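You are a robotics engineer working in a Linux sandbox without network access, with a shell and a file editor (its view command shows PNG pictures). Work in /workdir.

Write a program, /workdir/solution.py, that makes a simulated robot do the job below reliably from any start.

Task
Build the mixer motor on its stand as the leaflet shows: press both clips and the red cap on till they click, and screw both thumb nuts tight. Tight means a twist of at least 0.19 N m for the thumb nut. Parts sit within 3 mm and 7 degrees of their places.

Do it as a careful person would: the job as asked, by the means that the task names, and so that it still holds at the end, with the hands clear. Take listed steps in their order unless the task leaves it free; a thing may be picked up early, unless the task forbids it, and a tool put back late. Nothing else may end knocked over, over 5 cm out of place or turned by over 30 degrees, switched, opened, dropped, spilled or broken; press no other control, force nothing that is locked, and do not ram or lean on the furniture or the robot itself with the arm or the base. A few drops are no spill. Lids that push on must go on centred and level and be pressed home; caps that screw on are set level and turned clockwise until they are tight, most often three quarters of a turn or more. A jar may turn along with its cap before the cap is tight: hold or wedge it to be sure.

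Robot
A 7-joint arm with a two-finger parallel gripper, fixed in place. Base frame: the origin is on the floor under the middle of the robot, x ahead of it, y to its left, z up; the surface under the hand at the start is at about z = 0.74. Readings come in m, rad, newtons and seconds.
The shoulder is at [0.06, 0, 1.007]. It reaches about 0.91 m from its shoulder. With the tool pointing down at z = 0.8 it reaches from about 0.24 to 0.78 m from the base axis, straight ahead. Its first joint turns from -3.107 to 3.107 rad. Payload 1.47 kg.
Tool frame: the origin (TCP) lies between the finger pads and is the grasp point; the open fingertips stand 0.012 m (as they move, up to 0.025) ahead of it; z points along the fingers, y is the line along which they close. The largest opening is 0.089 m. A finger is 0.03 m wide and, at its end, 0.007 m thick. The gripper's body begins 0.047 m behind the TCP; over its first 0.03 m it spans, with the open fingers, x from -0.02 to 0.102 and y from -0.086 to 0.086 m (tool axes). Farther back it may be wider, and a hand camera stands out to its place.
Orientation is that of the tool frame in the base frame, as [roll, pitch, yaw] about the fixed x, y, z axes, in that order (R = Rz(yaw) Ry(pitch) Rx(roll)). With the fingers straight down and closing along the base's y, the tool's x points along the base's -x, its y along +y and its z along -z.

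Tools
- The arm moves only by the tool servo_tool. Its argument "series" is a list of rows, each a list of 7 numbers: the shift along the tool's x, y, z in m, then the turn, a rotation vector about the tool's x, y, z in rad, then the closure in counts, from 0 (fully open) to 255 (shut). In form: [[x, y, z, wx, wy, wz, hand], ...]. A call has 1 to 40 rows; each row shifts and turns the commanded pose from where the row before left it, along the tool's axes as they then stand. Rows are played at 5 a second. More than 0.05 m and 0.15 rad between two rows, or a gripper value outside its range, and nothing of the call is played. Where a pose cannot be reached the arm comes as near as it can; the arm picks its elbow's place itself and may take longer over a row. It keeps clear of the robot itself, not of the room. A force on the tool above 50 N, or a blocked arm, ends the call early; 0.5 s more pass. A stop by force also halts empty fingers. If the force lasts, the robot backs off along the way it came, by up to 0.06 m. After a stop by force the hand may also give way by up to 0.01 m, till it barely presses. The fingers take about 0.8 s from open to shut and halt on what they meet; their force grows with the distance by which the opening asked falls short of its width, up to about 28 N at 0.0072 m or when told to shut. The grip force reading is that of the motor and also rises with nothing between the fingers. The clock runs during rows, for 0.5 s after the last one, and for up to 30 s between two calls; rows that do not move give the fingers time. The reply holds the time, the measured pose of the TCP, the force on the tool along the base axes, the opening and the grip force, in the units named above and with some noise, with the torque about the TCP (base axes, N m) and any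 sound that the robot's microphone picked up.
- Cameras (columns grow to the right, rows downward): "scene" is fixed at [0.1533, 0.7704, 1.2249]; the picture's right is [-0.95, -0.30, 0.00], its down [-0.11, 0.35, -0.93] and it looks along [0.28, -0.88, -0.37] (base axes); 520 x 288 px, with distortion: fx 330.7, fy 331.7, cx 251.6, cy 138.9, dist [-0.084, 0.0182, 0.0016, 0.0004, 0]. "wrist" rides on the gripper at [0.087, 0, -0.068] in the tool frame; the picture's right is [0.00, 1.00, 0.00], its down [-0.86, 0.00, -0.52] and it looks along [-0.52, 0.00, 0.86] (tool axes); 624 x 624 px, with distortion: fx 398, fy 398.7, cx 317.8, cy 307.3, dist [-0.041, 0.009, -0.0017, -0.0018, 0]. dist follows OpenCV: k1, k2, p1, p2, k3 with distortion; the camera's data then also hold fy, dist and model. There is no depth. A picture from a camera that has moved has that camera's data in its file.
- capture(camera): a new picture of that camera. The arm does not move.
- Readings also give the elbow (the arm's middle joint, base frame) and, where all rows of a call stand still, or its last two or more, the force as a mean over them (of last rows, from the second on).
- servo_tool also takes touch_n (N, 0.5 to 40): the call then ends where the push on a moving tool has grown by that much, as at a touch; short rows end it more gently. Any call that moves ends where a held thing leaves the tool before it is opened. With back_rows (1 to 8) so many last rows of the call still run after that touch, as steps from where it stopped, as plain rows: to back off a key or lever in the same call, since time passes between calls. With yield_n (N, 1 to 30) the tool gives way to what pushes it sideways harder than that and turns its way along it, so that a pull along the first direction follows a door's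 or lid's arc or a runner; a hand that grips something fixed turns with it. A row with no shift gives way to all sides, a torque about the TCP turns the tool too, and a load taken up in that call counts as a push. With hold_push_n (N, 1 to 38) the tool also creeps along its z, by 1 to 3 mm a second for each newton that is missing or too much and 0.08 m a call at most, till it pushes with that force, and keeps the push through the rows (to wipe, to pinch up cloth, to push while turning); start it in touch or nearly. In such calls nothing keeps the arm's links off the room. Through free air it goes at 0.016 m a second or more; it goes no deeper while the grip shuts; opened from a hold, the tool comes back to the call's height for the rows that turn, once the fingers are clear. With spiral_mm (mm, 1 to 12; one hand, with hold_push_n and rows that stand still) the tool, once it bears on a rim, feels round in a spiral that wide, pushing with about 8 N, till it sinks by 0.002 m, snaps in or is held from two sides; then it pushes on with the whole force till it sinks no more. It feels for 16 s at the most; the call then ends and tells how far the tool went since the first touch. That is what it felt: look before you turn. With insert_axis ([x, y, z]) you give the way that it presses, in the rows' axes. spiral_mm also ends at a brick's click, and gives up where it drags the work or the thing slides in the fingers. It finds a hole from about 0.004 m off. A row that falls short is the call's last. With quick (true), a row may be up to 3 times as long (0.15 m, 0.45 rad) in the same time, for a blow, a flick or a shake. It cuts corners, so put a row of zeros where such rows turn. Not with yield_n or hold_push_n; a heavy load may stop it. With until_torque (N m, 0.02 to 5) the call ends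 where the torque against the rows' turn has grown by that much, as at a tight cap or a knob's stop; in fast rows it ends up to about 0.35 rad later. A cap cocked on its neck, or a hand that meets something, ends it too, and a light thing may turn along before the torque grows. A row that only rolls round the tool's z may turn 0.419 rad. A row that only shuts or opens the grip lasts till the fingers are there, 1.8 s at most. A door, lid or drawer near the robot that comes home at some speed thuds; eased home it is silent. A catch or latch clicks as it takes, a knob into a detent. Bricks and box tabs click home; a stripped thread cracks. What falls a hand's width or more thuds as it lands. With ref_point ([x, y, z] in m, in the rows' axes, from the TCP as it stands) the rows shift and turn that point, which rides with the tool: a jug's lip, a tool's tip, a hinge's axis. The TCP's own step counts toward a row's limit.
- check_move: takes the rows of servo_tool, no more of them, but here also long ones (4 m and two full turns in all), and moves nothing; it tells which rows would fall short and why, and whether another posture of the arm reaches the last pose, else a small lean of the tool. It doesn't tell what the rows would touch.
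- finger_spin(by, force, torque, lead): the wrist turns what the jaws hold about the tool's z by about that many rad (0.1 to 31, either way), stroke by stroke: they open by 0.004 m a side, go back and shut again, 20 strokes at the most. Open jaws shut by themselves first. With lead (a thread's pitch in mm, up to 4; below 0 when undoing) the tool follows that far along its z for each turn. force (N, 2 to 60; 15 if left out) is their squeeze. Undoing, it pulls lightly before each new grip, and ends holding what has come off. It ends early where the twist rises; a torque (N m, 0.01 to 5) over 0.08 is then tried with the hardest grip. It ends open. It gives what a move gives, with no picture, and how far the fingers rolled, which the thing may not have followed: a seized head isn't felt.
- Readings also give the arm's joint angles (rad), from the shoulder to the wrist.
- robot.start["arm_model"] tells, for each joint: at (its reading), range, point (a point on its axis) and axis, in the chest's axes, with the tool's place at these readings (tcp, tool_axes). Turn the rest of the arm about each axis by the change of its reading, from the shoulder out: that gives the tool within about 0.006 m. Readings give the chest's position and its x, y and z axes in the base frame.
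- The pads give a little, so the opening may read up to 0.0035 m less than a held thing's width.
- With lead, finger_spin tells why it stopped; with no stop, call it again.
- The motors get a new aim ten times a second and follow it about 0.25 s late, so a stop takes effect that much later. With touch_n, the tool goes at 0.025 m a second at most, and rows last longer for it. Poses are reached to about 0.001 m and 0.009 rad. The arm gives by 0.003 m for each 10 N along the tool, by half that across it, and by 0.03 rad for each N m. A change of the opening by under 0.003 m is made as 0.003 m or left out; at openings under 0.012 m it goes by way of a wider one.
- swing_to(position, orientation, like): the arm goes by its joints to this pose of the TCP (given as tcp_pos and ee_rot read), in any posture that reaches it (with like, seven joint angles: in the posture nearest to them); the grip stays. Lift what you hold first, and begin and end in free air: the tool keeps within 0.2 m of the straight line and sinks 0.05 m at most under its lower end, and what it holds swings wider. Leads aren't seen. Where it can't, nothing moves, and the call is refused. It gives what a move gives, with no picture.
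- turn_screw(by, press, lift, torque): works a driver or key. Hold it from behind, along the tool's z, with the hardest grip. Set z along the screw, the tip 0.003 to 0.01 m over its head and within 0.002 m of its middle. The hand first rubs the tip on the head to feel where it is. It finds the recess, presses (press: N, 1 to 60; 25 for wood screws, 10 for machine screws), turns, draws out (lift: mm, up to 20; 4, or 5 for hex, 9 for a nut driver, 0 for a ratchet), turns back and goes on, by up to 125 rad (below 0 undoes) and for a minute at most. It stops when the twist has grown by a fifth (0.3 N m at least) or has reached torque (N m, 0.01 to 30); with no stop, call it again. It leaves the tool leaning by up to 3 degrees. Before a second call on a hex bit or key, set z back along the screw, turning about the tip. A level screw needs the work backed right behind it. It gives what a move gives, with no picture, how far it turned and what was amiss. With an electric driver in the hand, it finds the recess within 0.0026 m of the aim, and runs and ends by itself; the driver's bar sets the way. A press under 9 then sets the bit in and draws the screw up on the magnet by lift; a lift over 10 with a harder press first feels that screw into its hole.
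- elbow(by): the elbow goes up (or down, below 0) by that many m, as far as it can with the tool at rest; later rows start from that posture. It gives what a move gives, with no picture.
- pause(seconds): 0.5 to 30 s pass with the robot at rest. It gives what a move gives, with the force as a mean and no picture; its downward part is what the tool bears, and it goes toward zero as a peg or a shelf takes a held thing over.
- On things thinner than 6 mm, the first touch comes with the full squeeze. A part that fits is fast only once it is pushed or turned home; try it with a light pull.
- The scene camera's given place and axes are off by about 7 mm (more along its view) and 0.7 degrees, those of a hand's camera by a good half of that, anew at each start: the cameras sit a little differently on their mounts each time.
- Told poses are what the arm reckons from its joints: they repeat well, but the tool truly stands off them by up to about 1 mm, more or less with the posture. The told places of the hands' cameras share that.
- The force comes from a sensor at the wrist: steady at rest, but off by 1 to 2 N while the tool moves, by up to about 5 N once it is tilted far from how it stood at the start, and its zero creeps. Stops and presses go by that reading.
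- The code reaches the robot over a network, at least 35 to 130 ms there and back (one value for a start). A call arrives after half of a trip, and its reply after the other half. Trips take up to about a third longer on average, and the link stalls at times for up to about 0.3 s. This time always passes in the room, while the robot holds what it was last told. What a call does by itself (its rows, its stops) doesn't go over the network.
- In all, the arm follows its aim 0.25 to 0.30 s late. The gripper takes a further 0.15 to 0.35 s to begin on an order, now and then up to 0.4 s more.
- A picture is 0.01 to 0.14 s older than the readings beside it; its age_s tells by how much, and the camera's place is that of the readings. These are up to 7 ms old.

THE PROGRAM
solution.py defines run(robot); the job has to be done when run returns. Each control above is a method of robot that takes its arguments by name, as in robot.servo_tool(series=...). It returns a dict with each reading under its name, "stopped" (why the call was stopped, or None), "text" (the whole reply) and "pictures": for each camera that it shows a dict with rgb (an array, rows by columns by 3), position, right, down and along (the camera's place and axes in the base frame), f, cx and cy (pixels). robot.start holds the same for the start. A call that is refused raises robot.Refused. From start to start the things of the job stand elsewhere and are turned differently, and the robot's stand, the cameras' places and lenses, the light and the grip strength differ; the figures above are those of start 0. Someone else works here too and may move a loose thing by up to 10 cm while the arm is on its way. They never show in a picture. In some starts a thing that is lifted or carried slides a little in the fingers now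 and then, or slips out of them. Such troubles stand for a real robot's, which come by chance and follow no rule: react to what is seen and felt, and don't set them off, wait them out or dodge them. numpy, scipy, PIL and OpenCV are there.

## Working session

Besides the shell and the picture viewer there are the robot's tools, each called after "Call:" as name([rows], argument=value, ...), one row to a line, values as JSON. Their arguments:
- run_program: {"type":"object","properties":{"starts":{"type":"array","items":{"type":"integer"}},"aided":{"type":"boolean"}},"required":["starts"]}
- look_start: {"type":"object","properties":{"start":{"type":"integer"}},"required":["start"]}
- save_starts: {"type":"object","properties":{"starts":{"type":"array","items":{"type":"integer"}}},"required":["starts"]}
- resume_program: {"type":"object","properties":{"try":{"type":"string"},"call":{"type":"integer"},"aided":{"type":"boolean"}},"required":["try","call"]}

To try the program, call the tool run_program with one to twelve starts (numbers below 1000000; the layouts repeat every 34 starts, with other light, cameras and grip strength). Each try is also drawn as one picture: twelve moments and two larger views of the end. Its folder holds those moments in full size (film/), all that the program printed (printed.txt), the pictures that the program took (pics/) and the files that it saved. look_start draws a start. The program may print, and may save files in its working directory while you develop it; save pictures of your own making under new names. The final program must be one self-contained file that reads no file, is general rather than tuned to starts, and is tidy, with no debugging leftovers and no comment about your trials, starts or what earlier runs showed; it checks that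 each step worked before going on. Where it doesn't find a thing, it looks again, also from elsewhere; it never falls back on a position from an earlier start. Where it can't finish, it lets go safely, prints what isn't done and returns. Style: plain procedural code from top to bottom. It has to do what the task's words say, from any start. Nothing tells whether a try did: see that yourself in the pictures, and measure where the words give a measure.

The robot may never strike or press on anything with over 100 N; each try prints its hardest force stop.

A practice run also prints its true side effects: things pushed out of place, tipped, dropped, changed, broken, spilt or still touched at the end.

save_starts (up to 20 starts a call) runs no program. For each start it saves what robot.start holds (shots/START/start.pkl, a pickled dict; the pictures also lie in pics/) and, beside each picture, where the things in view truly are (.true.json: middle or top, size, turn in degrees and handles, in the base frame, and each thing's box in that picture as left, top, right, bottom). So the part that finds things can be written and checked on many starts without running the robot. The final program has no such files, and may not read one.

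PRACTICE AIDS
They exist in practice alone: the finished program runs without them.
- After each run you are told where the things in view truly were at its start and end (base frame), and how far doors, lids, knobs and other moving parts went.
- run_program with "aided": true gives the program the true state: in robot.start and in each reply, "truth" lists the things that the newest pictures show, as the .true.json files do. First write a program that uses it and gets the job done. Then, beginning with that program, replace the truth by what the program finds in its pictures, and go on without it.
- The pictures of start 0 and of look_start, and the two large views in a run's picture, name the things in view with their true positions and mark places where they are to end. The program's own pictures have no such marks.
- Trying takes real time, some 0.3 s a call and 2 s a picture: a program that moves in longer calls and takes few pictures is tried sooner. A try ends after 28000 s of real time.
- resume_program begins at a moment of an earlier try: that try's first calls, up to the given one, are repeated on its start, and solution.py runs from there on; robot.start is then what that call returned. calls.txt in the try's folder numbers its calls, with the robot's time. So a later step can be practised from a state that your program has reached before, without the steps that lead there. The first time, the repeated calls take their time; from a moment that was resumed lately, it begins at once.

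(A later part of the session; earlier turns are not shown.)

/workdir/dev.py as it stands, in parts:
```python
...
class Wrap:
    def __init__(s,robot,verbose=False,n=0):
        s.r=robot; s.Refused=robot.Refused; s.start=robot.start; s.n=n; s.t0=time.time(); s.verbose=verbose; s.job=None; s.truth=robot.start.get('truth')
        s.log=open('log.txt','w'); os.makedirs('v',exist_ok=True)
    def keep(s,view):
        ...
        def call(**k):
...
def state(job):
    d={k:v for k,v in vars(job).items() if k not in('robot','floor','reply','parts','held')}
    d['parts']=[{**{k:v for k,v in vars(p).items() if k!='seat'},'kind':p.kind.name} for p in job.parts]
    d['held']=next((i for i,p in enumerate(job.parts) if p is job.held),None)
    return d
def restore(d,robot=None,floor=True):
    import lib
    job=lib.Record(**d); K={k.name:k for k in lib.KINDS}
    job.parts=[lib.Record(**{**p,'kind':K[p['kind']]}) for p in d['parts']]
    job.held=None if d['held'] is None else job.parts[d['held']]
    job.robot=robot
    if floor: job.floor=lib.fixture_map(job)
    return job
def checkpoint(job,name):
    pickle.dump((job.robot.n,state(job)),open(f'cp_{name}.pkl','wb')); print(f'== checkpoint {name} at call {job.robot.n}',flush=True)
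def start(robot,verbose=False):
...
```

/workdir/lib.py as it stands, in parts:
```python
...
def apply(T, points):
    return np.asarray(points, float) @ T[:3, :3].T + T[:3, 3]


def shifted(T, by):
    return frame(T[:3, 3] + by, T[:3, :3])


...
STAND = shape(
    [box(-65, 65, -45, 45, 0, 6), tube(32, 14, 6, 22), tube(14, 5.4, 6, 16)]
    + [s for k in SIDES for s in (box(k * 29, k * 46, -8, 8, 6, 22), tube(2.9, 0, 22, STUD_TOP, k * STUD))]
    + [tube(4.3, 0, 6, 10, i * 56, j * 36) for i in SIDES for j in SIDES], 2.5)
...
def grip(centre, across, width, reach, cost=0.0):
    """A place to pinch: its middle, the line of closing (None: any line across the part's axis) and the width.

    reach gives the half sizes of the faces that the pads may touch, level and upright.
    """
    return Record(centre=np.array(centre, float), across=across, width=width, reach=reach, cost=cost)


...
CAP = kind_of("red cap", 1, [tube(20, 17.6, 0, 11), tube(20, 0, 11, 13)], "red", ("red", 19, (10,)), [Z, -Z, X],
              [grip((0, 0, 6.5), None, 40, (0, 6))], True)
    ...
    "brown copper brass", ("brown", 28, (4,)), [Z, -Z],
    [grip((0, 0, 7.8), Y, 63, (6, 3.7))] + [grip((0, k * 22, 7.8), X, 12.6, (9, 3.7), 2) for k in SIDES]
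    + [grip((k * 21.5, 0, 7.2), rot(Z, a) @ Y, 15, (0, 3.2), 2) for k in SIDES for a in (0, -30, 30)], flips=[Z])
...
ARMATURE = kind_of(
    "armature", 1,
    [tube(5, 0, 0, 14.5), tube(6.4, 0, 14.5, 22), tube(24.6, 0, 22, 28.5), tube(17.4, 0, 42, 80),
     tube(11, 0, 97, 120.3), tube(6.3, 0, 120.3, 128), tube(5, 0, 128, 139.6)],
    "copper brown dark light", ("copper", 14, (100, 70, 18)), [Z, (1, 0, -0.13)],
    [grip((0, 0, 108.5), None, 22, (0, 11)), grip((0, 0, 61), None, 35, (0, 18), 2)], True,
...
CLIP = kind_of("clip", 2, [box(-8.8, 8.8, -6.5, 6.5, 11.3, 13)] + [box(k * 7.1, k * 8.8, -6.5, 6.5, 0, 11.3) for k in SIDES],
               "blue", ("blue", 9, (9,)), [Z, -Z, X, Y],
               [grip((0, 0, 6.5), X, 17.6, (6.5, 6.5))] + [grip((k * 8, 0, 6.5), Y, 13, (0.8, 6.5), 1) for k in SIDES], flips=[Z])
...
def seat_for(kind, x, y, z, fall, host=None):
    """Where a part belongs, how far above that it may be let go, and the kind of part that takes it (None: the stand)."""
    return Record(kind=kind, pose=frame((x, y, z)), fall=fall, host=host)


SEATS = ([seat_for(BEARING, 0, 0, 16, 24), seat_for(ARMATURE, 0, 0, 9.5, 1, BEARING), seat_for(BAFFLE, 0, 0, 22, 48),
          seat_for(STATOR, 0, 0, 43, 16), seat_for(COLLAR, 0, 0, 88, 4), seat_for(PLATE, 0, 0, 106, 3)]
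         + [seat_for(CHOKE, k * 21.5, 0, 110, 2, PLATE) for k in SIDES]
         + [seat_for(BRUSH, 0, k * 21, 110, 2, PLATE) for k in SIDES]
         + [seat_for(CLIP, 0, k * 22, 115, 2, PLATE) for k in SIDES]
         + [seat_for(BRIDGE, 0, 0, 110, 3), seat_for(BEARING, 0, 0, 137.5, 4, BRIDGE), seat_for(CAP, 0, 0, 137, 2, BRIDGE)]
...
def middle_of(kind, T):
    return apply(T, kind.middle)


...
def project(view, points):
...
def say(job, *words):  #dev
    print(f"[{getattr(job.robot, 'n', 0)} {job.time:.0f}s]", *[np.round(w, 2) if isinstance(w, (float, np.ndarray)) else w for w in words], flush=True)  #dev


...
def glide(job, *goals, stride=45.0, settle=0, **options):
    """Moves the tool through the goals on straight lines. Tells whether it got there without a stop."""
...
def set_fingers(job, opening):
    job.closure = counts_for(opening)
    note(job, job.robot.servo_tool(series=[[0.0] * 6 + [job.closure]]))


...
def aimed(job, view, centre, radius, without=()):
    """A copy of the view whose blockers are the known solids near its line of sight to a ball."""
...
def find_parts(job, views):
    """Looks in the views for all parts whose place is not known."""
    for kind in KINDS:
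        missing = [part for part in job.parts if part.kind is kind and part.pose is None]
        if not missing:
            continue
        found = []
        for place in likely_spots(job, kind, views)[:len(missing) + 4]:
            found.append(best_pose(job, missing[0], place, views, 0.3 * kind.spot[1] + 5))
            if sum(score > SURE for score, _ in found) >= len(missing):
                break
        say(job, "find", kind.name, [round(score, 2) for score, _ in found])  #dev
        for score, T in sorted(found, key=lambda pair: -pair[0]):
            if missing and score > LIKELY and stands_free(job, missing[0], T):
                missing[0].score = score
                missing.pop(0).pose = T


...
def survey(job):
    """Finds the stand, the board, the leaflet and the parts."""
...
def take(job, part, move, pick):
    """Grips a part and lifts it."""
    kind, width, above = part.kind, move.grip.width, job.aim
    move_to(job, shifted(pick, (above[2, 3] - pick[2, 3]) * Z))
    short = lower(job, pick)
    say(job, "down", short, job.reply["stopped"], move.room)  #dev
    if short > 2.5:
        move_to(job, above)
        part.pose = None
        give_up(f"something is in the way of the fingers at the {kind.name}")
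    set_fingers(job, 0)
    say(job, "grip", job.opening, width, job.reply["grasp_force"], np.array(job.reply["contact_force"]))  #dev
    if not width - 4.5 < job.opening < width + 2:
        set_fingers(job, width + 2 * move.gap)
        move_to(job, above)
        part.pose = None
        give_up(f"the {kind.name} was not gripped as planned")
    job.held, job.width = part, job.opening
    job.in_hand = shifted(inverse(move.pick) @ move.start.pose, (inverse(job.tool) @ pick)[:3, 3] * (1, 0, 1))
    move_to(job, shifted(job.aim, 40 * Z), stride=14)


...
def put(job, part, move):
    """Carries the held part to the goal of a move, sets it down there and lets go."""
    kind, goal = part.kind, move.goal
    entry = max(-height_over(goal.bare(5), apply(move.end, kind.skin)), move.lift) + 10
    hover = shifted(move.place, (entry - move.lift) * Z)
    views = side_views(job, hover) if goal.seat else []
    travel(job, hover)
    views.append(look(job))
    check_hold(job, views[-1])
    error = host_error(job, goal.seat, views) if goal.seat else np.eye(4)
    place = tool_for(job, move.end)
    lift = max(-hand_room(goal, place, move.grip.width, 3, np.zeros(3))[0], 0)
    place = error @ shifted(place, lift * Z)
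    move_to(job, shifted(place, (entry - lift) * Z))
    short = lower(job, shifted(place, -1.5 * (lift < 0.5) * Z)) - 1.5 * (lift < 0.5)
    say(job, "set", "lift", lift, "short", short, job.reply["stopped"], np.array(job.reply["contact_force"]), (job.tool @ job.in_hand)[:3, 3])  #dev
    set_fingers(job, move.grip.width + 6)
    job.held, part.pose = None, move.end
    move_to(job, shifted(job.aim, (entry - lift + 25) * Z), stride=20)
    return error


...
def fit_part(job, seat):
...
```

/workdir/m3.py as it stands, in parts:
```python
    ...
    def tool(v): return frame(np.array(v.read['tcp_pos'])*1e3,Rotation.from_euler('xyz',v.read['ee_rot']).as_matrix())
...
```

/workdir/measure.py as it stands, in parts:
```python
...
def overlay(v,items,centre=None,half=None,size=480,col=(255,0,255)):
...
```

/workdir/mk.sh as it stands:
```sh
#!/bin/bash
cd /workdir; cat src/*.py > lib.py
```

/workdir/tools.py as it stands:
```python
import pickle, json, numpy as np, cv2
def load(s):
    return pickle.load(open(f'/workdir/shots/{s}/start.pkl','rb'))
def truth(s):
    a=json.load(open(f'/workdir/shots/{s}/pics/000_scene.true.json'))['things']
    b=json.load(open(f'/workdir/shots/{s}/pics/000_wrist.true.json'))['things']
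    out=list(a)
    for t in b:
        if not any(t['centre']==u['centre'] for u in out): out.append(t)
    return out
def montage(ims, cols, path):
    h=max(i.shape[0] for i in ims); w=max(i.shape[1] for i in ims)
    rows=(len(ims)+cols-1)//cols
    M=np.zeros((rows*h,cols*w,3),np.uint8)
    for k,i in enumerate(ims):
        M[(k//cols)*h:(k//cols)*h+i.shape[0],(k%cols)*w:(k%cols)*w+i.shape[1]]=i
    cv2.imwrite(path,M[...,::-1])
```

```bash
cd /workdir && for s in 4 2; do sed 's/  */ /g' runs/011_start$s/printed.txt | cut -c1-220; done
```

```text
[21 29s] find red cap [np.float64(0.79)]
[21 29s] find brush plate [np.float64(0.73)]
[21 29s] find armature [np.float64(0.65)]
[21 29s] find air baffle [0.0, np.float64(0.74)]
[21 29s] find stator [np.float64(0.7)]
[21 29s] find collar [np.float64(0.0), np.float64(0.0), np.float64(0.75)]
[21 29s] find bridge [np.float64(0.65)]
[21 29s] find thumb nut [np.float64(0.7), np.float64(0.61)]
[21 29s] find bearing [np.float64(0.35), np.float64(0.38), np.float64(0.84), np.float64(0.76)]
[21 29s] find clip [np.float64(0.77), np.float64(0.79)]
[21 29s] find brush [np.float64(0.73), np.float64(0.63)]
[21 29s] find choke [np.float64(0.68), np.float64(0.65)]
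== checkpoint 0 at call 21
[21 29s] plan bearing 11.53 w 26 lean 20.0 17.5 lift 10.46 seat
[25 62s] refit bearing 0.67 [1.02 1.12] [ 54.26 -42.25 9.92] 1.44
[27 63s] refit bearing 0.6 [0.55 1.2 ] [ 54.61 -42.49 10.48] 1.31
[29 66s] down 0.2 None 0.67
[30 67s] grip 25.3 26 28.2 [-1.1 -0.3 2.7]
[39 77s] hold 0.6 0.57 [-1.04 -0.13 -0.05] [-0.04 0.32 0.16] 25.3
[39 77s] host 0.55 [ 0.12 -0.49 0.83] -0.0
[41 79s] set lift 10.69 short -0.49 None [-0.9 0.1 0.6] [ 0.3 -1.26 27.02]
[48 85s] host 0.58 [ 0.02 -0.42 0.71] 0.0
[48 85s] inspect bearing 0.7 0.04 [0.14 0.47 1.26] [1.31 1.67]
== checkpoint 1 at call 48
[48 85s] plan armature 1.2 w 22 lean 0.0 0.0 lift 0.0 seat
[52 94s] refit armature 0.57 [0.78 0. ] [-348.71 -169.29 69.83] 0.0
[54 96s] refit armature 0.6 [0.66 0. ] [-348.67 -169.47 69.7 ] 0.0
[56 99s] down -0.24 None 16.09
[57 101s] grip 22.0 22 27.7 [-0.3 -0.2 0.2]
[63 108s] hold 0.45 0.64 [ 0.08 -0.1 -0.15] [ 0.13 0.23 -0. ] 22.0
[63 108s] host 0.84 [0.43 0.01 0.22] 0.0
[65 111s] set lift 0 short -1.16 None [-0.2 -0.1 -3.6] [1.1 0.3 8.56]
[70 115s] host 0.0 [0. 0. 0.] 0.0
[70 115s] inspect armature 0.5 0.7 [-0.17 -0.33 -1.87] [2.02 0.82]
== checkpoint 2 at call 70
[70 115s] plan air baffle 6.28 w 59 lean 0.0 0.0 lift 44.36 seat
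[74 121s] refit air baffle 0.69 [0.59 0.21] [ -42.93 -133.18 14.84] 0.0
[76 123s] refit air baffle 0.71 [0.31 0.03] [ -42.92 -133.17 15.33] 0.0
[78 125s] down 0.06 None 17.34
[79 127s] grip 58.7 59 27.9 [ 0. -0.3 0. ]
[85 133s] hold 0.55 0.77 [ 0.4 0.06 -1.2 ] [ 0.05 -0.17 -0.08] 58.7
[85 133s] host 0.76 [-0.1 -0.26 -1.29] 0.0
[87 139s] set lift 45.43 short 0.3 None [-0.3 -0.2 -0.2] [-0. 0.08 66.44]
[92 143s] host 0.69 [ 0.04 -0.04 -0.76] -0.0
[92 143s] inspect air baffle 0.75 0.24 [-0.16 -0.11 2.46] [2.47 0.57]
== checkpoint 3 at call 92
[92 143s] plan stator 3.69 w 59 lean 0.0 0.0 lift 4.96 seat
[95 147s] refit stator 0.68 [0.89 0.14] [130.79 -84.31 26.59] 0.0
[97 148s] refit stator 0.66 [1.06 0. ] [130.74 -84.39 26.41] 0.0
[99 151s] down 0.08 None 28.31
[100 153s] grip 58.7 59 27.8 [-0.2 0.1 -0.2]
[106 159s] hold 0.49 0.66 [-0.18 -0.02 -0.56] [ 0.04 0.64 -0.02] 58.7
[106 159s] host 0.7 [-0.02 -0.21 -0.99] -0.0
[108 165s] set lift 5.42 short -0.25 None [-0.5 -0.4 -5.7] [-0.14 -0.52 47.18]
[113 170s] host 0.71 [ 0.1 -0.08 -0.78] 0.0
[113 170s] inspect stator 0.71 0.67 [-0.2 -0.28 -0.39] [0.62 1.23]
== checkpoint 4 at call 113
[113 170s] plan collar 1.79 w 59 lean 10.0 10.0 lift 0.0 seat
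[116 173s] refit collar 0.59 [0.51 0.19] [ 274.76 -111.31 9.19] 0.0
[118 174s] refit collar 0.52 [0.8 0.15] [ 274.82 -111.39 8.86] 0.0
[120 177s] down 0.43 None 2.87
[121 179s] grip 58.7 59 27.9 [ 0.1 -0.2 -0.8]
[127 185s] hold 0.41 0.32 [-0.11 -0.02 -0.7 ] [-0.06 -0.59 -0.03] 58.7
[127 185s] host 0.64 [ 0.11 -0.39 -1.2 ] 0.0
[129 190s] set lift 0 short 1.75 stopped in row 2: the force on the tool changed by as much as was asked; the commanded pose now lies on the row's line, as far along as the tool got [ 0.1 -0.3 -0.5] [ 0.17 -0.23 88.55]
[134 194s] host 0.66 [ 0.17 -0.09 -0.9 ] 0.0
[134 194s] inspect collar 0.78 0.4 [0.01 0.09 0.88] [0.89 0.69]
== checkpoint 5 at call 134
[134 194s] plan brush plate 1.51 w 63 lean 0.0 0.0 lift 0.0 seat
[137 198s] refit brush plate 0.74 [1.14 0.05] [312.12 14.31 5.85] 0.0
[139 199s] refit brush plate 0.76 [0.82 0.1 ] [312.02 13.95 6.31] 0.0
[141 202s] down 0.48 None 1.84
[142 204s] grip 64.9 63 27.8 [-0.4 -0.3 0. ]
[148 211s] hold 0.61 0.77 [ 0.53 0.34 -0.38] [ 0.67 -0.23 -0.11] 63.6
[148 211s] host 0.7 [ 0.13 -0.27 -0.89] -0.0
[150 215s] set lift 0 short 2.73 stopped in row 2: the force on the tool changed by as much as was asked; the commanded pose now lies on the row's line, as far along as the tool got [-0.9 -0.3 0.3] [ 0.2 0.05 107.83]
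[155 219s] host 0.67 [ 0.1 -0.15 -0.89] 0.0
[155 219s] inspect brush plate 0.64 0.87 [0.39 0.46 2.17] [2.26 0.5 ]
== checkpoint 6 at call 155
 .
[21 32s] find red cap [np.float64(0.85)]
[21 32s] find brush plate [np.float64(0.69)]
[21 32s] find armature [np.float64(0.67)]
[21 32s] find air baffle [np.float64(0.78)]
[21 32s] find stator [np.float64(0.61)]
[21 32s] find collar [np.float64(0.31), np.float64(0.62)]
[21 32s] find bridge [np.float64(0.68)]
[21 32s] find thumb nut [np.float64(0.82), np.float64(0.85)]
[21 32s] find bearing [np.float64(0.36), np.float64(0.37), np.float64(0.84), np.float64(0.75)]
[21 32s] find clip [np.float64(0.77), np.float64(0.79)]
[21 32s] find brush [np.float64(0.75), np.float64(0.76)]
[21 32s] find choke [np.float64(0.66), np.float64(0.68)]
== checkpoint 0 at call 21
[21 32s] plan bearing 15.81 w 26 lean 50.0 50.0 lift 6.38 seat
[25 59s] refit bearing 0.78 [0.31 0. ] [ -5.61 -91.75 4.09] 0.0
[27 61s] down -0.45 None 0.01
[28 63s] grip 26.0 26 27.8 [-0.3 1. -0.2]
[35 69s] hold 0.79 0.06 [ 0.36 -0.05 -1.07] [ 0. -0.81 0.03] 26.0
[35 69s] host 0.62 [-0.36 -0.04 -1. ] 0.0
[37 71s] set lift 7.79 short 0.09 None [-0.5 0.6 0.2] [ 0.09 0.37 22.87]
[44 78s] host 0.64 [-0.12 -0.04 -0.9 ] 0.0
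[44 78s] inspect bearing 0.81 0.11 [-0.2 -0.34 2. ] [2.03 0.98]
== checkpoint 1 at call 44
[44 78s] plan armature 1.4 w 22 lean 0.0 0.0 lift 0.0 seat
[48 84s] refit armature 0.63 [0.46 0. ] [-357.1 -173.05 69.84] 0.0
[50 86s] refit armature 0.65 [0.34 0. ] [-356.92 -172.98 69.84] 0.0
[52 89s] down -0.4 None 16.09
[53 91s] grip 22.0 22 28.0 [0.1 0. 0.3]
[59 98s] hold 0.44 0.69 [-0.64 -0.21 0.61] [ 0.21 -0.13 -0. ] 22.0
[59 98s] host 0.88 [ 0.06 -0.75 -0.08] 0.0
[61 100s] set lift 0 short 15.0 stopped in row 1: the force on the tool changed by as much as was asked; the commanded pose now lies on the row's line, as far along as the tool got [ 0.3 0.2 -2.5] [ 0. -2.77 24.43]
[66 105s] host 0.0 [0. 0. 0.] 0.0
[66 105s] inspect armature 0.48 0.77 [ 0.1 -0.44 -4.13] [4.21 0.32]
== checkpoint 2 at call 66
[66 105s] plan air baffle 5.8 w 59 lean 0.0 0.0 lift 44.36 seat
[69 110s] refit air baffle 0.7 [0.71 0.31] [ 110.6 -129.38 14.71] 0.0
[71 111s] refit air baffle 0.72 [0.92 0.06] [ 110.4 -129.6 14.37] 0.0
[73 114s] down -0.01 None 17.16
[74 116s] grip 58.8 59 27.6 [ 0.1 -0.1 0. ]
[80 121s] hold 0.58 0.75 [ 0.41 0.02 -0.91] [-0.07 -0.25 -0.15] 58.8
[80 121s] host 0.72 [ 0.39 -0.38 -1.36] 0.0
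[82 126s] set lift 45.31 short 0.23 None [ 0.1 0.1 -0.2] [ 0.15 -0.28 66.18]
[87 131s] host 0.62 [ 0.34 -0.19 -1. ] 0.0
[87 131s] inspect air baffle 0.72 0.2 [-0.47 0.1 2.59] [2.68 0.98]
== checkpoint 3 at call 87
[87 131s] plan stator 3.84 w 59 lean 0.0 0.0 lift 4.96 seat
[90 135s] refit stator 0.66 [0.76 0.17] [243.44 -80.03 26.46] 0.0
[92 136s] refit stator 0.65 [0.71 0.06] [243.54 -80.04 26.47] 0.0
[94 139s] down -0.1 None 28.31
[95 141s] grip 58.8 59 27.4 [ 0.3 -0.4 0.7]
[101 147s] hold 0.59 0.65 [ 0.35 -0. -0.69] [-0.03 0.4 -0.19] 58.8
[101 147s] host 0.65 [ 0.43 -0.25 -0.92] -0.0
[103 152s] set lift 5.8 short -0.62 None [ 0.3 -0.2 -5.7] [ 0.41 0.26 47.26]
[108 157s] host 0.68 [ 0.48 -0.39 -1.14] 0.0
[108 157s] inspect stator 0.72 0.59 [-0.13 0.06 0.03] [0.15 0.54]
== checkpoint 4 at call 108
[108 157s] plan collar 1.46 w 59 lean 0.0 0.0 lift 0.0 seat
[111 160s] refit collar 0.69 [0.66 0.01] [117.35 -17.26 8.74] 0.0
[113 161s] refit collar 0.6 [0.67 0.01] [117.35 -17.22 8.68] 0.0
[115 164s] down -0.11 None 3.38
[116 166s] grip 58.8 59 27.9 [ 0.2 -0.1 0.1]
[122 172s] hold 0.53 0.32 [-0.02 -0.03 0.23] [-0.07 -0.4 0.12] 58.8
[122 172s] host 0.67 [ 0.46 -0.28 -1.15] 0.0
[124 178s] set lift 0 short 0.8 stopped in row 2: the force on the tool changed by as much as was asked; the commanded pose now lies on the row's line, as far along as the tool got [0.3 0. 0.9] [ 0.58 0.01 87.65]
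[129 182s] host 0.66 [ 0.69 -0.17 -0.81] 0.0
[129 182s] inspect collar 0.79 0.34 [0.05 0.13 0.13] [0.22 0.46]
== checkpoint 5 at call 129
[129 182s] plan brush plate 1.77 w 63 lean 0.0 0.0 lift 0.0 seat
[133 188s] refit brush plate 0.74 [1.39 0.06] [328.46 173.32 5.85] 0.0
[135 190s] refit brush plate 0.75 [1.3 0.01] [328.43 173.63 6.42] 0.0
[137 193s] down 0.14 None 0.64
[138 195s] grip 64.8 63 28.0 [ 0.2 -0.1 0.3]
[144 203s] hold 0.6 0.86 [ 0.17 -0.03 -0.41] [ 0.08 -0.55 -0.07] 64.8
[144 203s] host 0.67 [ 0.5 -0.22 -0.89] 0.0
[146 208s] set lift 0 short 1.79 stopped in row 2: the force on the tool changed by as much as was asked; the commanded pose now lies on the row's line, as far along as the tool got [-0.1 0. 0.5] [ 0.56 0.17 106.9 ]
[151 212s] host 0.61 [ 0.52 -0.36 -0.91] -0.0
[151 212s] inspect brush plate 0.65 0.86 [0.24 0.24 2.26] [2.29 0.22]
== checkpoint 6 at call 151
 .
```

View /workdir/runs/011_start4/film.png

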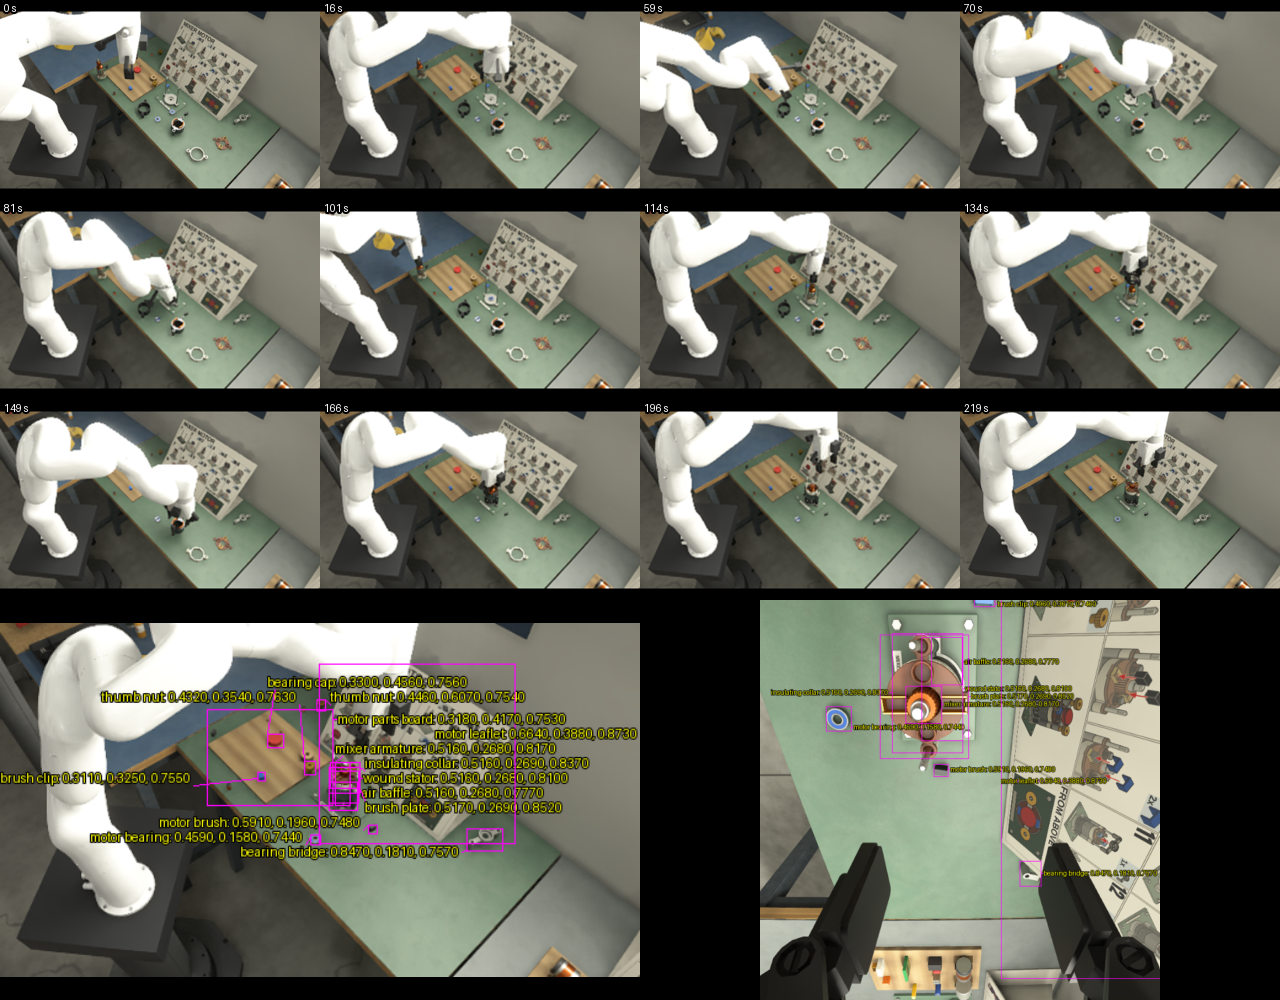

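```bash
cd /workdir
grep -E '^\[(5[5-9]|6[0-6])\]' runs/011_start2/log.txt | cut -c1-260; python - <<'EOF'
import json
print(json.load(open('/workdir/shots/2/pics/000_scene.true.json'))['things'][0])
EOF
ls runs/011_start2/pics | head -5; cat measure.py | head -60
```

```text
[55] servo_tool 1  t=93.8 rt=115 p=[-0.072, 0.6103, 0.9392] F=[0.2, 0.0, -3.7] M=[-0.01, 0.03, -0.01] w=0.022 g=28.3 q=[1.758, 0.559, 0.038, 1.354, -0.024, 1.229, 0.749] 
[56] swing_to   t=96.1 rt=117 p=[0.2737, 0.4357, 0.9503] F=[0.2, 0.0, -4.0] M=[0.0, 0.03, -0.01] w=0.022 g=28.2 q=[1.169, 0.07, -0.054, 2.007, 0.002, 1.068, -0.454] 
[57] capture
[58] servo_tool 5  t=97.9 rt=121 p=[0.3032, 0.4805, 0.9051] F=[0.5, -0.2, -3.8] M=[0.04, 0.06, 0.01] w=0.022 g=27.8 q=[1.068, 0.288, 0.038, 1.859, -0.016, 0.997, -0.454] 
[59] capture
[60] servo_tool 1  t=98.9 rt=123 p=[0.3033, 0.4797, 0.9053] F=[0.4, -0.3, -4.2] M=[0.03, 0.05, 0.0] w=0.022 g=27.6 q=[1.068, 0.286, 0.037, 1.861, -0.016, 1.0, -0.456] 
[61] servo_tool 1 {'touch_n': 3.0} t=100.2 rt=124 p=[0.3024, 0.4798, 0.8961] F=[0.3, 0.2, -2.5] M=[0.01, 0.03, 0.0] w=0.0216 g=27.9 q=[1.066, 0.295, 0.042, 1.874, -0.017, 0.974, -0.452] {'stopped in row 1': "the force on the tool changed by as much as was aske
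[62] servo_tool 1  t=101.5 rt=126 p=[0.3024, 0.4798, 0.8962] F=[0.3, 0.0, -0.1] M=[0.01, 0.03, 0.0] w=0.0276 g=0.1 q=[1.063, 0.29, 0.042, 1.883, -0.012, 0.963, -0.457] {'mean force': [0.3, 0.02, -0.73]}
[63] servo_tool 3  t=103.5 rt=128 p=[0.3039, 0.4809, 0.9453] F=[0.4, 0.0, -0.1] M=[0.0, 0.05, 0.0] w=0.0276 g=0.1 q=[1.054, 0.244, 0.051, 1.799, -0.012, 1.094, -0.459] 
[64] capture
[65] servo_tool 2  t=104.8 rt=130 p=[0.3332, 0.4346, 0.9907] F=[0.2, -0.2, -0.1] M=[0.02, 0.03, 0.0] w=0.0276 g=0.1 q=[0.99, 0.127, 0.021, 1.819, -0.002, 1.19, -0.559] 
[66] capture
{'name': 'motor bearing', 'centre': [0.235, 0.42, 0.744], 'size': [0.026, 0.026, 0.008], 'yaw': -57.0, 'tilt': 0, 'foot_top_z': [0.74, 0.748], 'box': [265, 187, 274, 193]}
000_scene.json
000_scene.png
000_wrist.json
000_wrist.png
003_wrist.json
from lib import *
from tools import *
def load_views(path,x):
    S=pickle.load(open(path,'rb')); out=[]
    for s in S:
        v=make_view(s); v.tag=s['tag']; v.read=s['read']
        if s['rgb'].shape[0]==624: v.pose=v.told@frame(x[:3],Rotation.from_rotvec(np.array(x[3:])*1e-3).as_matrix())
        out.append(v)
    return out
def overlay(v,items,centre=None,half=None,size=480,col=(255,0,255)):
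    pts=[]
    for m,T in items:
        P,W=seen_edges(m,T,v); pts.append(project(v,apply(T,P)))
    pts=np.vstack(pts)
    if centre is None: centre=(pts.min(0)+pts.max(0))/2
    if half is None: half=(pts.max(0)-pts.min(0)).max()/2+8
    k=size/(2*half); o=centre-half
    im=cv2.warpAffine(v.rgb,np.array([[k,0,-k*o[0]],[0,k,-k*o[1]]]),(size,size),flags=cv2.INTER_CUBIC)
    for p in (pts-o)*k: cv2.circle(im,(int(p[0]*16),int(p[1]*16)),12,col,-1,cv2.LINE_AA,4)
    return im
def carry(S0,S1,P):
    """moves sample points from solids S0 to solids S1"""
    D=np.array([np.abs(distance_to([s],P)) for s in S0]); out=P.copy()
    for i,((kind,a),(_,b)) in enumerate(zip(S0,S1)):
        if kind=='box': onedge=sum((np.abs(P[:,k,None]-np.array(a[2*k:2*k+2])).min(1)<1e-4)*1 for k in range(3))>=2
        else:
            r=np.hypot(P[:,0]-a[0],P[:,1]-a[1]); onedge=(np.abs(r-a[2])<1e-4)|(np.abs(r-a[3])<1e-4)
        m=(D[i]<1e-4)&onedge; Q=P[m].copy()
        Q[:,2]=b[4]+(Q[:,2]-a[4])/(a[5]-a[4])*(b[5]-b[4])
        if kind=='box':
            for k in (0,1): Q[:,k]=b[2*k]+(Q[:,k]-a[2*k])/(a[2*k+1]-a[2*k])*(b[2*k+1]-b[2*k])
        else:
            d=Q[:,:2]-a[:2]; r=np.linalg.norm(d,axis=1)
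            Q[:,:2]=b[:2]+d/r[:,None]*np.where(np.abs(r-a[2])<1e-4,b[2],b[3])[:,None]
        out[m]=Q
    return out
def fitparams(fn,par,T,views,slack=(5,5,0.001,0.001,0.001,5),reaches=(5,4,3,3,2,2,2,2),step=1.0,viewslack=0.4,pslack=2.0):
    par=dict(par); keys=list(par); n=len(keys); sh=np.zeros((len(views),2))
    for reach in reaches:
        S0=fn(**par); m=shape(S0,step); rows=[]
        for vi,v in enumerate(views):
            P,W=seen_edges(m,T,v)
            if not len(P): continue
            J,off,sure=edge_equations(v,T,P,W,reach)
            Jp=np.zeros((len(P),n)); Jv=np.zeros((len(P),2*len(views)))
            for k,key in enumerate(keys):
                Q=carry(S0,fn(**{**par,key:par[key]+0.01}),P)
                Jp[:,k]=(((Q-P)@T[:3,:3].T)*J[:,:3]).sum(1)*100
            Jv[:,2*vi:2*vi+2]=-J[:,:3]@v.pose[:3,:2]
            rows.append((np.c_[J,Jp,Jv],off,sure))
        J,off,sure=(np.concatenate(c) for c in zip(*rows))
        pr=np.diag(3/np.r_[slack,[pslack]*n,[viewslack]*(2*len(views))]**2); s=np.zeros(J.shape[1])
        mv=np.r_[np.zeros(6+n),sh.ravel()]
        for w in (0.6,0.4,0.3):
            wt=sure/(1+((off-J@s)/(w*reach))**2)**2
            s=np.linalg.solve(J.T*wt@J+pr,J.T*wt@off-pr@mv)
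        T=nudged(T,s[:6]); d=s[6+n:].reshape(-1,2); sh+=d
        for v,e in zip(views,d): v.pose=shifted(v.pose,v.pose[:3,:2]@e)
        for k,key in enumerate(keys): par[key]+=s[6+k]
    sd=np.sqrt(np.diag(np.linalg.inv(J.T*wt@J+pr)))
```

```bash
cd /workdir && export OMP_NUM_THREADS=1 && cat > see.py <<'EOF'
"""see.py run call[:what[:half]] ...  -> tmp/see.png ; what = kind name prefix (last fitted/held), 'stand', or 'raw'"""
from lib import *; from tools import *; from measure import overlay; import dev,sys,glob
def get(run,n):
    d=pickle.load(open(f'/workdir/runs/{run}/v/{n}.pkl','rb')); j=d.pop('job'); job=dev.restore(j); v=dev.fat(d); return job,v
def calls(run): return sorted(int(f.split('/')[-1][:-4]) for f in glob.glob(f'/workdir/runs/{run}/v/*.pkl'))
if __name__=='__main__':
    ims=[]; run=sys.argv[1]; size=400
    for a in sys.argv[2:]:
        if '_start' in a: run=a; continue
        a=a.split(':'); job,v=get(run,int(a[0])); what=a[1] if len(a)>1 else 'raw'
        if what=='raw': ims.append(cv2.resize(v.rgb,(size,size),interpolation=cv2.INTER_AREA)); continue
        plain=what.endswith('-'); what=what.rstrip('-')
        if what=='stand': m,T,c,r=STAND,np.eye(4),70*Z,90; w=[STAND]
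        else:
            P=[p for p in job.parts if what in p.kind.name and p.pose is not None]
            pose=lambda p: v.tool@job.in_hand if p is job.held else p.pose
            p=min(P,key=lambda p: np.linalg.norm(middle_of(p.kind,pose(p))-apply(v.tool,(0,0,40)))); m,T=p.kind.model,pose(p); c,r=middle_of(p.kind,T),p.kind.radius; w=[p]
        half=float(a[2]) if len(a)>2 else r*1.25
        v2=aimed(job,v,c,1.3*r+8,w); h=half*398/np.linalg.norm(c-v.pose[:3,3])
        if plain:
            k=size/(2*h); o=project(v,c)-h; ims.append(cv2.warpAffine(v.rgb,np.array([[k,0,-k*o[0]],[0,k,-k*o[1]]]),(size,size),flags=cv2.INTER_CUBIC))
        else: ims.append(overlay(v2,[(m,T)],project(v,c),h,size))
    montage(ims,min(len(ims),3),'/workdir/tmp/see.png')
EOF
python -c "
from see import *
print(calls('011_start4'))"; python see.py 011_start4 46:bearing:40 48:bearing:40 90:baffle 92:baffle 153:plate 155:plate
```

```text
[3, 5, 7, 9, 11, 13, 15, 17, 19, 21, 25, 27, 35, 39, 44, 48, 52, 54, 61, 63, 68, 70, 74, 76, 83, 85, 90, 92, 95, 97, 104, 106, 111, 113, 116, 118, 125, 127, 132, 134, 137, 139, 146, 148, 153, 155]Traceback (most recent call last):
  File "/workdir/see.py", line 10, in <module>
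    a=a.split(':'); job,v=get(run,int(a[0])); what=a[1] if len(a)>1 else 'raw'
                          ~~~^^^^^^^^^^^^^^^
  File "/workdir/see.py", line 4, in get
    d=pickle.load(open(f'/workdir/runs/{run}/v/{n}.pkl','rb')); j=d.pop('job'); job=dev.restore(j); v=dev.fat(d); return job,v
                  ~~~~^^^^^^^^^^^^^^^^^^^^^^^^^^^^^^^^^^^^^^^
FileNotFoundError: [Errno 2] No such file or directory: '/workdir/runs/011_start4/v/46.pkl'
```

```bash
cd /workdir && export OMP_NUM_THREADS=1 && python see.py 011_start4 44:bearing:40 48:bearing:40 90:baffle 92:baffle 153:plate 155:plate
```

```text
(no output)
```

View /workdir/tmp/see.png

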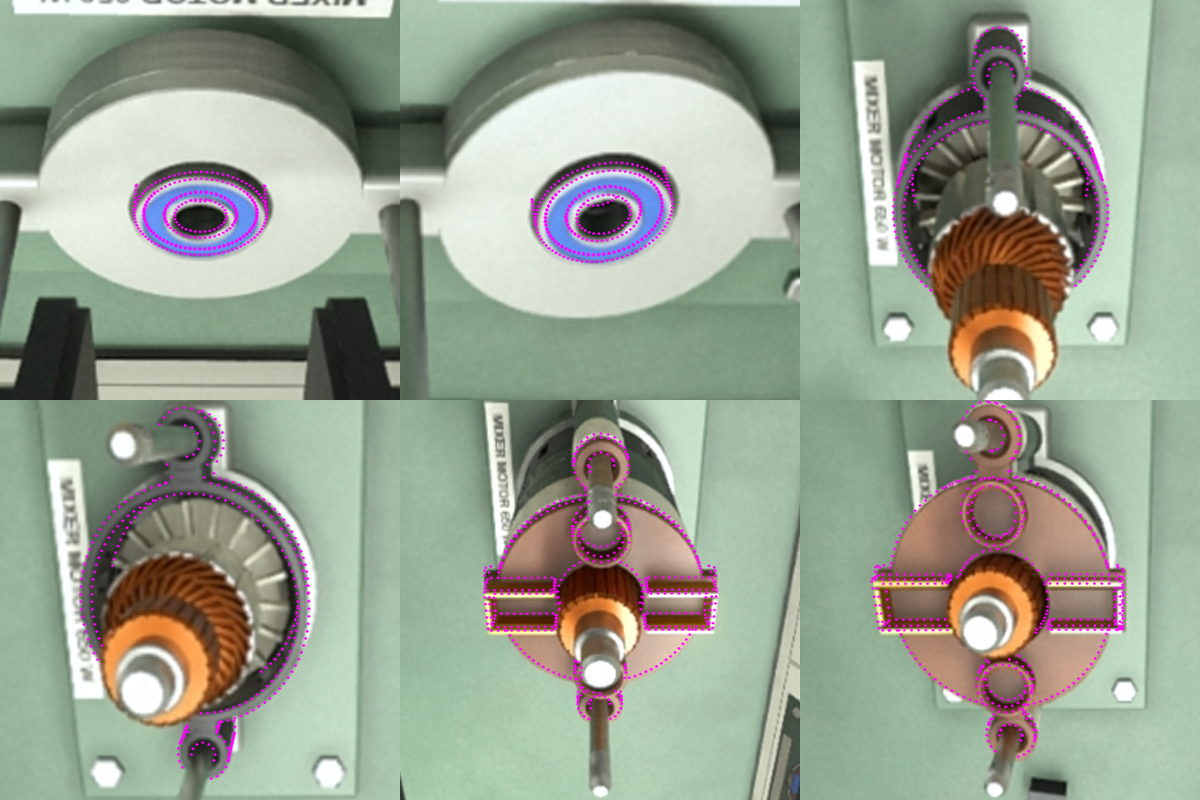

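```bash
cd /workdir && python - <<'EOF'
p='/workdir/src/70_handle.py'; s=open(p).read()
s=s.replace('''    set_fingers(job, move.grip.width + 6)
''','''    if hasattr(job.robot, "hook"): job.robot.hook(job, part, move)  #dev
    set_fingers(job, move.grip.width + 6)
''')
s=s.replace('''"short", short, job.reply["stopped"],''','''"short", short, bool(job.reply["stopped"]),''').replace('''"down", short, job.reply["stopped"],''','''"down", short, bool(job.reply["stopped"]),''')
open(p,'w').write(s)
p='/workdir/src/45_find.py'; s=open(p).read()
s=s.replace("[round(score, 2) for score, _ in found])","np.array([score for score, _ in found]))")
open(p,'w').write(s)
p='/workdir/src/20_models.py'; s=open(p).read()
s=s.replace("seat_for(ARMATURE, 0, 0, 9.5,","seat_for(ARMATURE, 0, 0, 7,").replace("grip((0, 0, 7.8), Y, 63,","grip((0, 0, 7.8), Y, 64.8,")
open(p,'w').write(s)
EOF
./mk.sh; echo runs/011_start4/cp_6.pkl > resume.txt
cat > solution.py <<'EOF'
import sys; sys.path.insert(0,'/workdir')
from lib import *
import dev, traceback
np.set_printoptions(suppress=True,linewidth=200)
def hook(job,part,move):
    if part.kind in (CLIP,CAP) and move.goal.seat:
        for f in (6,10,15,20,25,30):
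            glide(job,shifted(job.aim,-8*Z),touch_n=f)
            r=job.reply
            say(job,'push',f,(job.tool@job.in_hand)[:3,3],r['contact_force'],job.opening,r['text'][-150:] if 'click' in r['text'] else '')
            if 'click' in r['text']: break
def run(robot):
    job=dev.start(robot); job.robot.hook=hook
    try:
        if not job.parts: survey(job)
        for i,seat in enumerate(SEATS[:15]):
            if i<sum(p.fitted for p in job.parts): continue
            dev.checkpoint(job,i)
            fit_part(job,seat)
        dev.checkpoint(job,i+1)
    except Exception: traceback.print_exc(file=sys.stdout)
    print(' '*3000+'.')
EOF
sed -i 's/s.log=open/s.hook=lambda *a:None; s.log=open/' dev.py
```

```text
(no output)
```

Call:
resume_program(try="011_start4", call=155)

```text
start 4: the program ran to its end; ended at 443 s after 192 calls; force stops 0; side effects: none; picture: runs/012_start4/film.png
truly, at the start (base frame, m): motor bearing middle [0.525, 0.2, 0.75], turned -38.0 degrees; motor bearing middle [0.459, 0.158, 0.744], turned 134.0 degrees; mixer armature middle [0.149, 0.395, 0.81], turned 168.0 degrees; air baffle middle [0.392, 0.205, 0.755], turned 86.0 degrees; wound stator middle [0.55, 0.117, 0.767], turned -118.0 degrees; insulating collar middle [0.632, -0.004, 0.749], turned 163.0 degrees; brush plate middle [0.747, 0.058, 0.746], turned 151.0 degrees; motor brush middle [0.591, 0.196, 0.748], turned -54.0 degrees; copper choke middle [0.235, 0.291, 0.749], turned -119.0 degrees; bearing bridge middle [0.847, 0.181, 0.757], turned -151.0 degrees; brush clip middle [0.311, 0.325, 0.755], turned 118.0 degrees; thumb nut middle [0.432, 0.354, 0.763], turned -97.0 degrees; brush clip middle [0.496, 0.361, 0.746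], turned -137.0 degrees; thumb nut middle [0.446, 0.607, 0.754], turned 116.0 degrees; bearing cap middle [0.33, 0.456, 0.756], turned 28.0 degrees; motor parts board middle [0.318, 0.417, 0.753], turned -45.0 degrees
truly, at the end (base frame, m): motor bearing middle [0.516, 0.269, 0.882], turned 133.0 degrees; mixer armature middle [0.516, 0.269, 0.817], turned 140.0 degrees; air baffle middle [0.516, 0.268, 0.777], turned 135.0 degrees; wound stator middle [0.516, 0.268, 0.81], turned -45.0 degrees; insulating collar middle [0.516, 0.268, 0.837], turned 135.0 degrees; brush plate middle [0.517, 0.269, 0.852], turned 135.0 degrees; bearing bridge middle [0.516, 0.269, 0.867], turned 135.0 degrees; thumb nut middle [0.432, 0.355, 0.763], turned -97.0 degrees; brush clip middle [0.502, 0.254, 0.863], turned 135.0 degrees; thumb nut middle [0.446, 0.607, 0.754], turned 116.0 degrees; bearing cap middle [0.33, 0.456, 0.756], turned 28.0 degrees; motor parts board middle [0.318, 0.417, 0.753], turned -45.0 degrees; motor leaflet middle [0.664, 0.392, 0.873], turned -46.0 degrees
                                                                                                                                                                                                                                                                                                                                                                                                                                                                                                                                                                                                                                                                                                                                                                                                                                                                                                                                                                                                                                                                                                                                                                                                                                                                                                                                                     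                                                                                                                                                                                                                                                                                                                                                                                                                                                                                                                                                                                                                                                                                                                                                                                                                                                                                                                                                                                                                                                                                                                                                                                                                                             .
```

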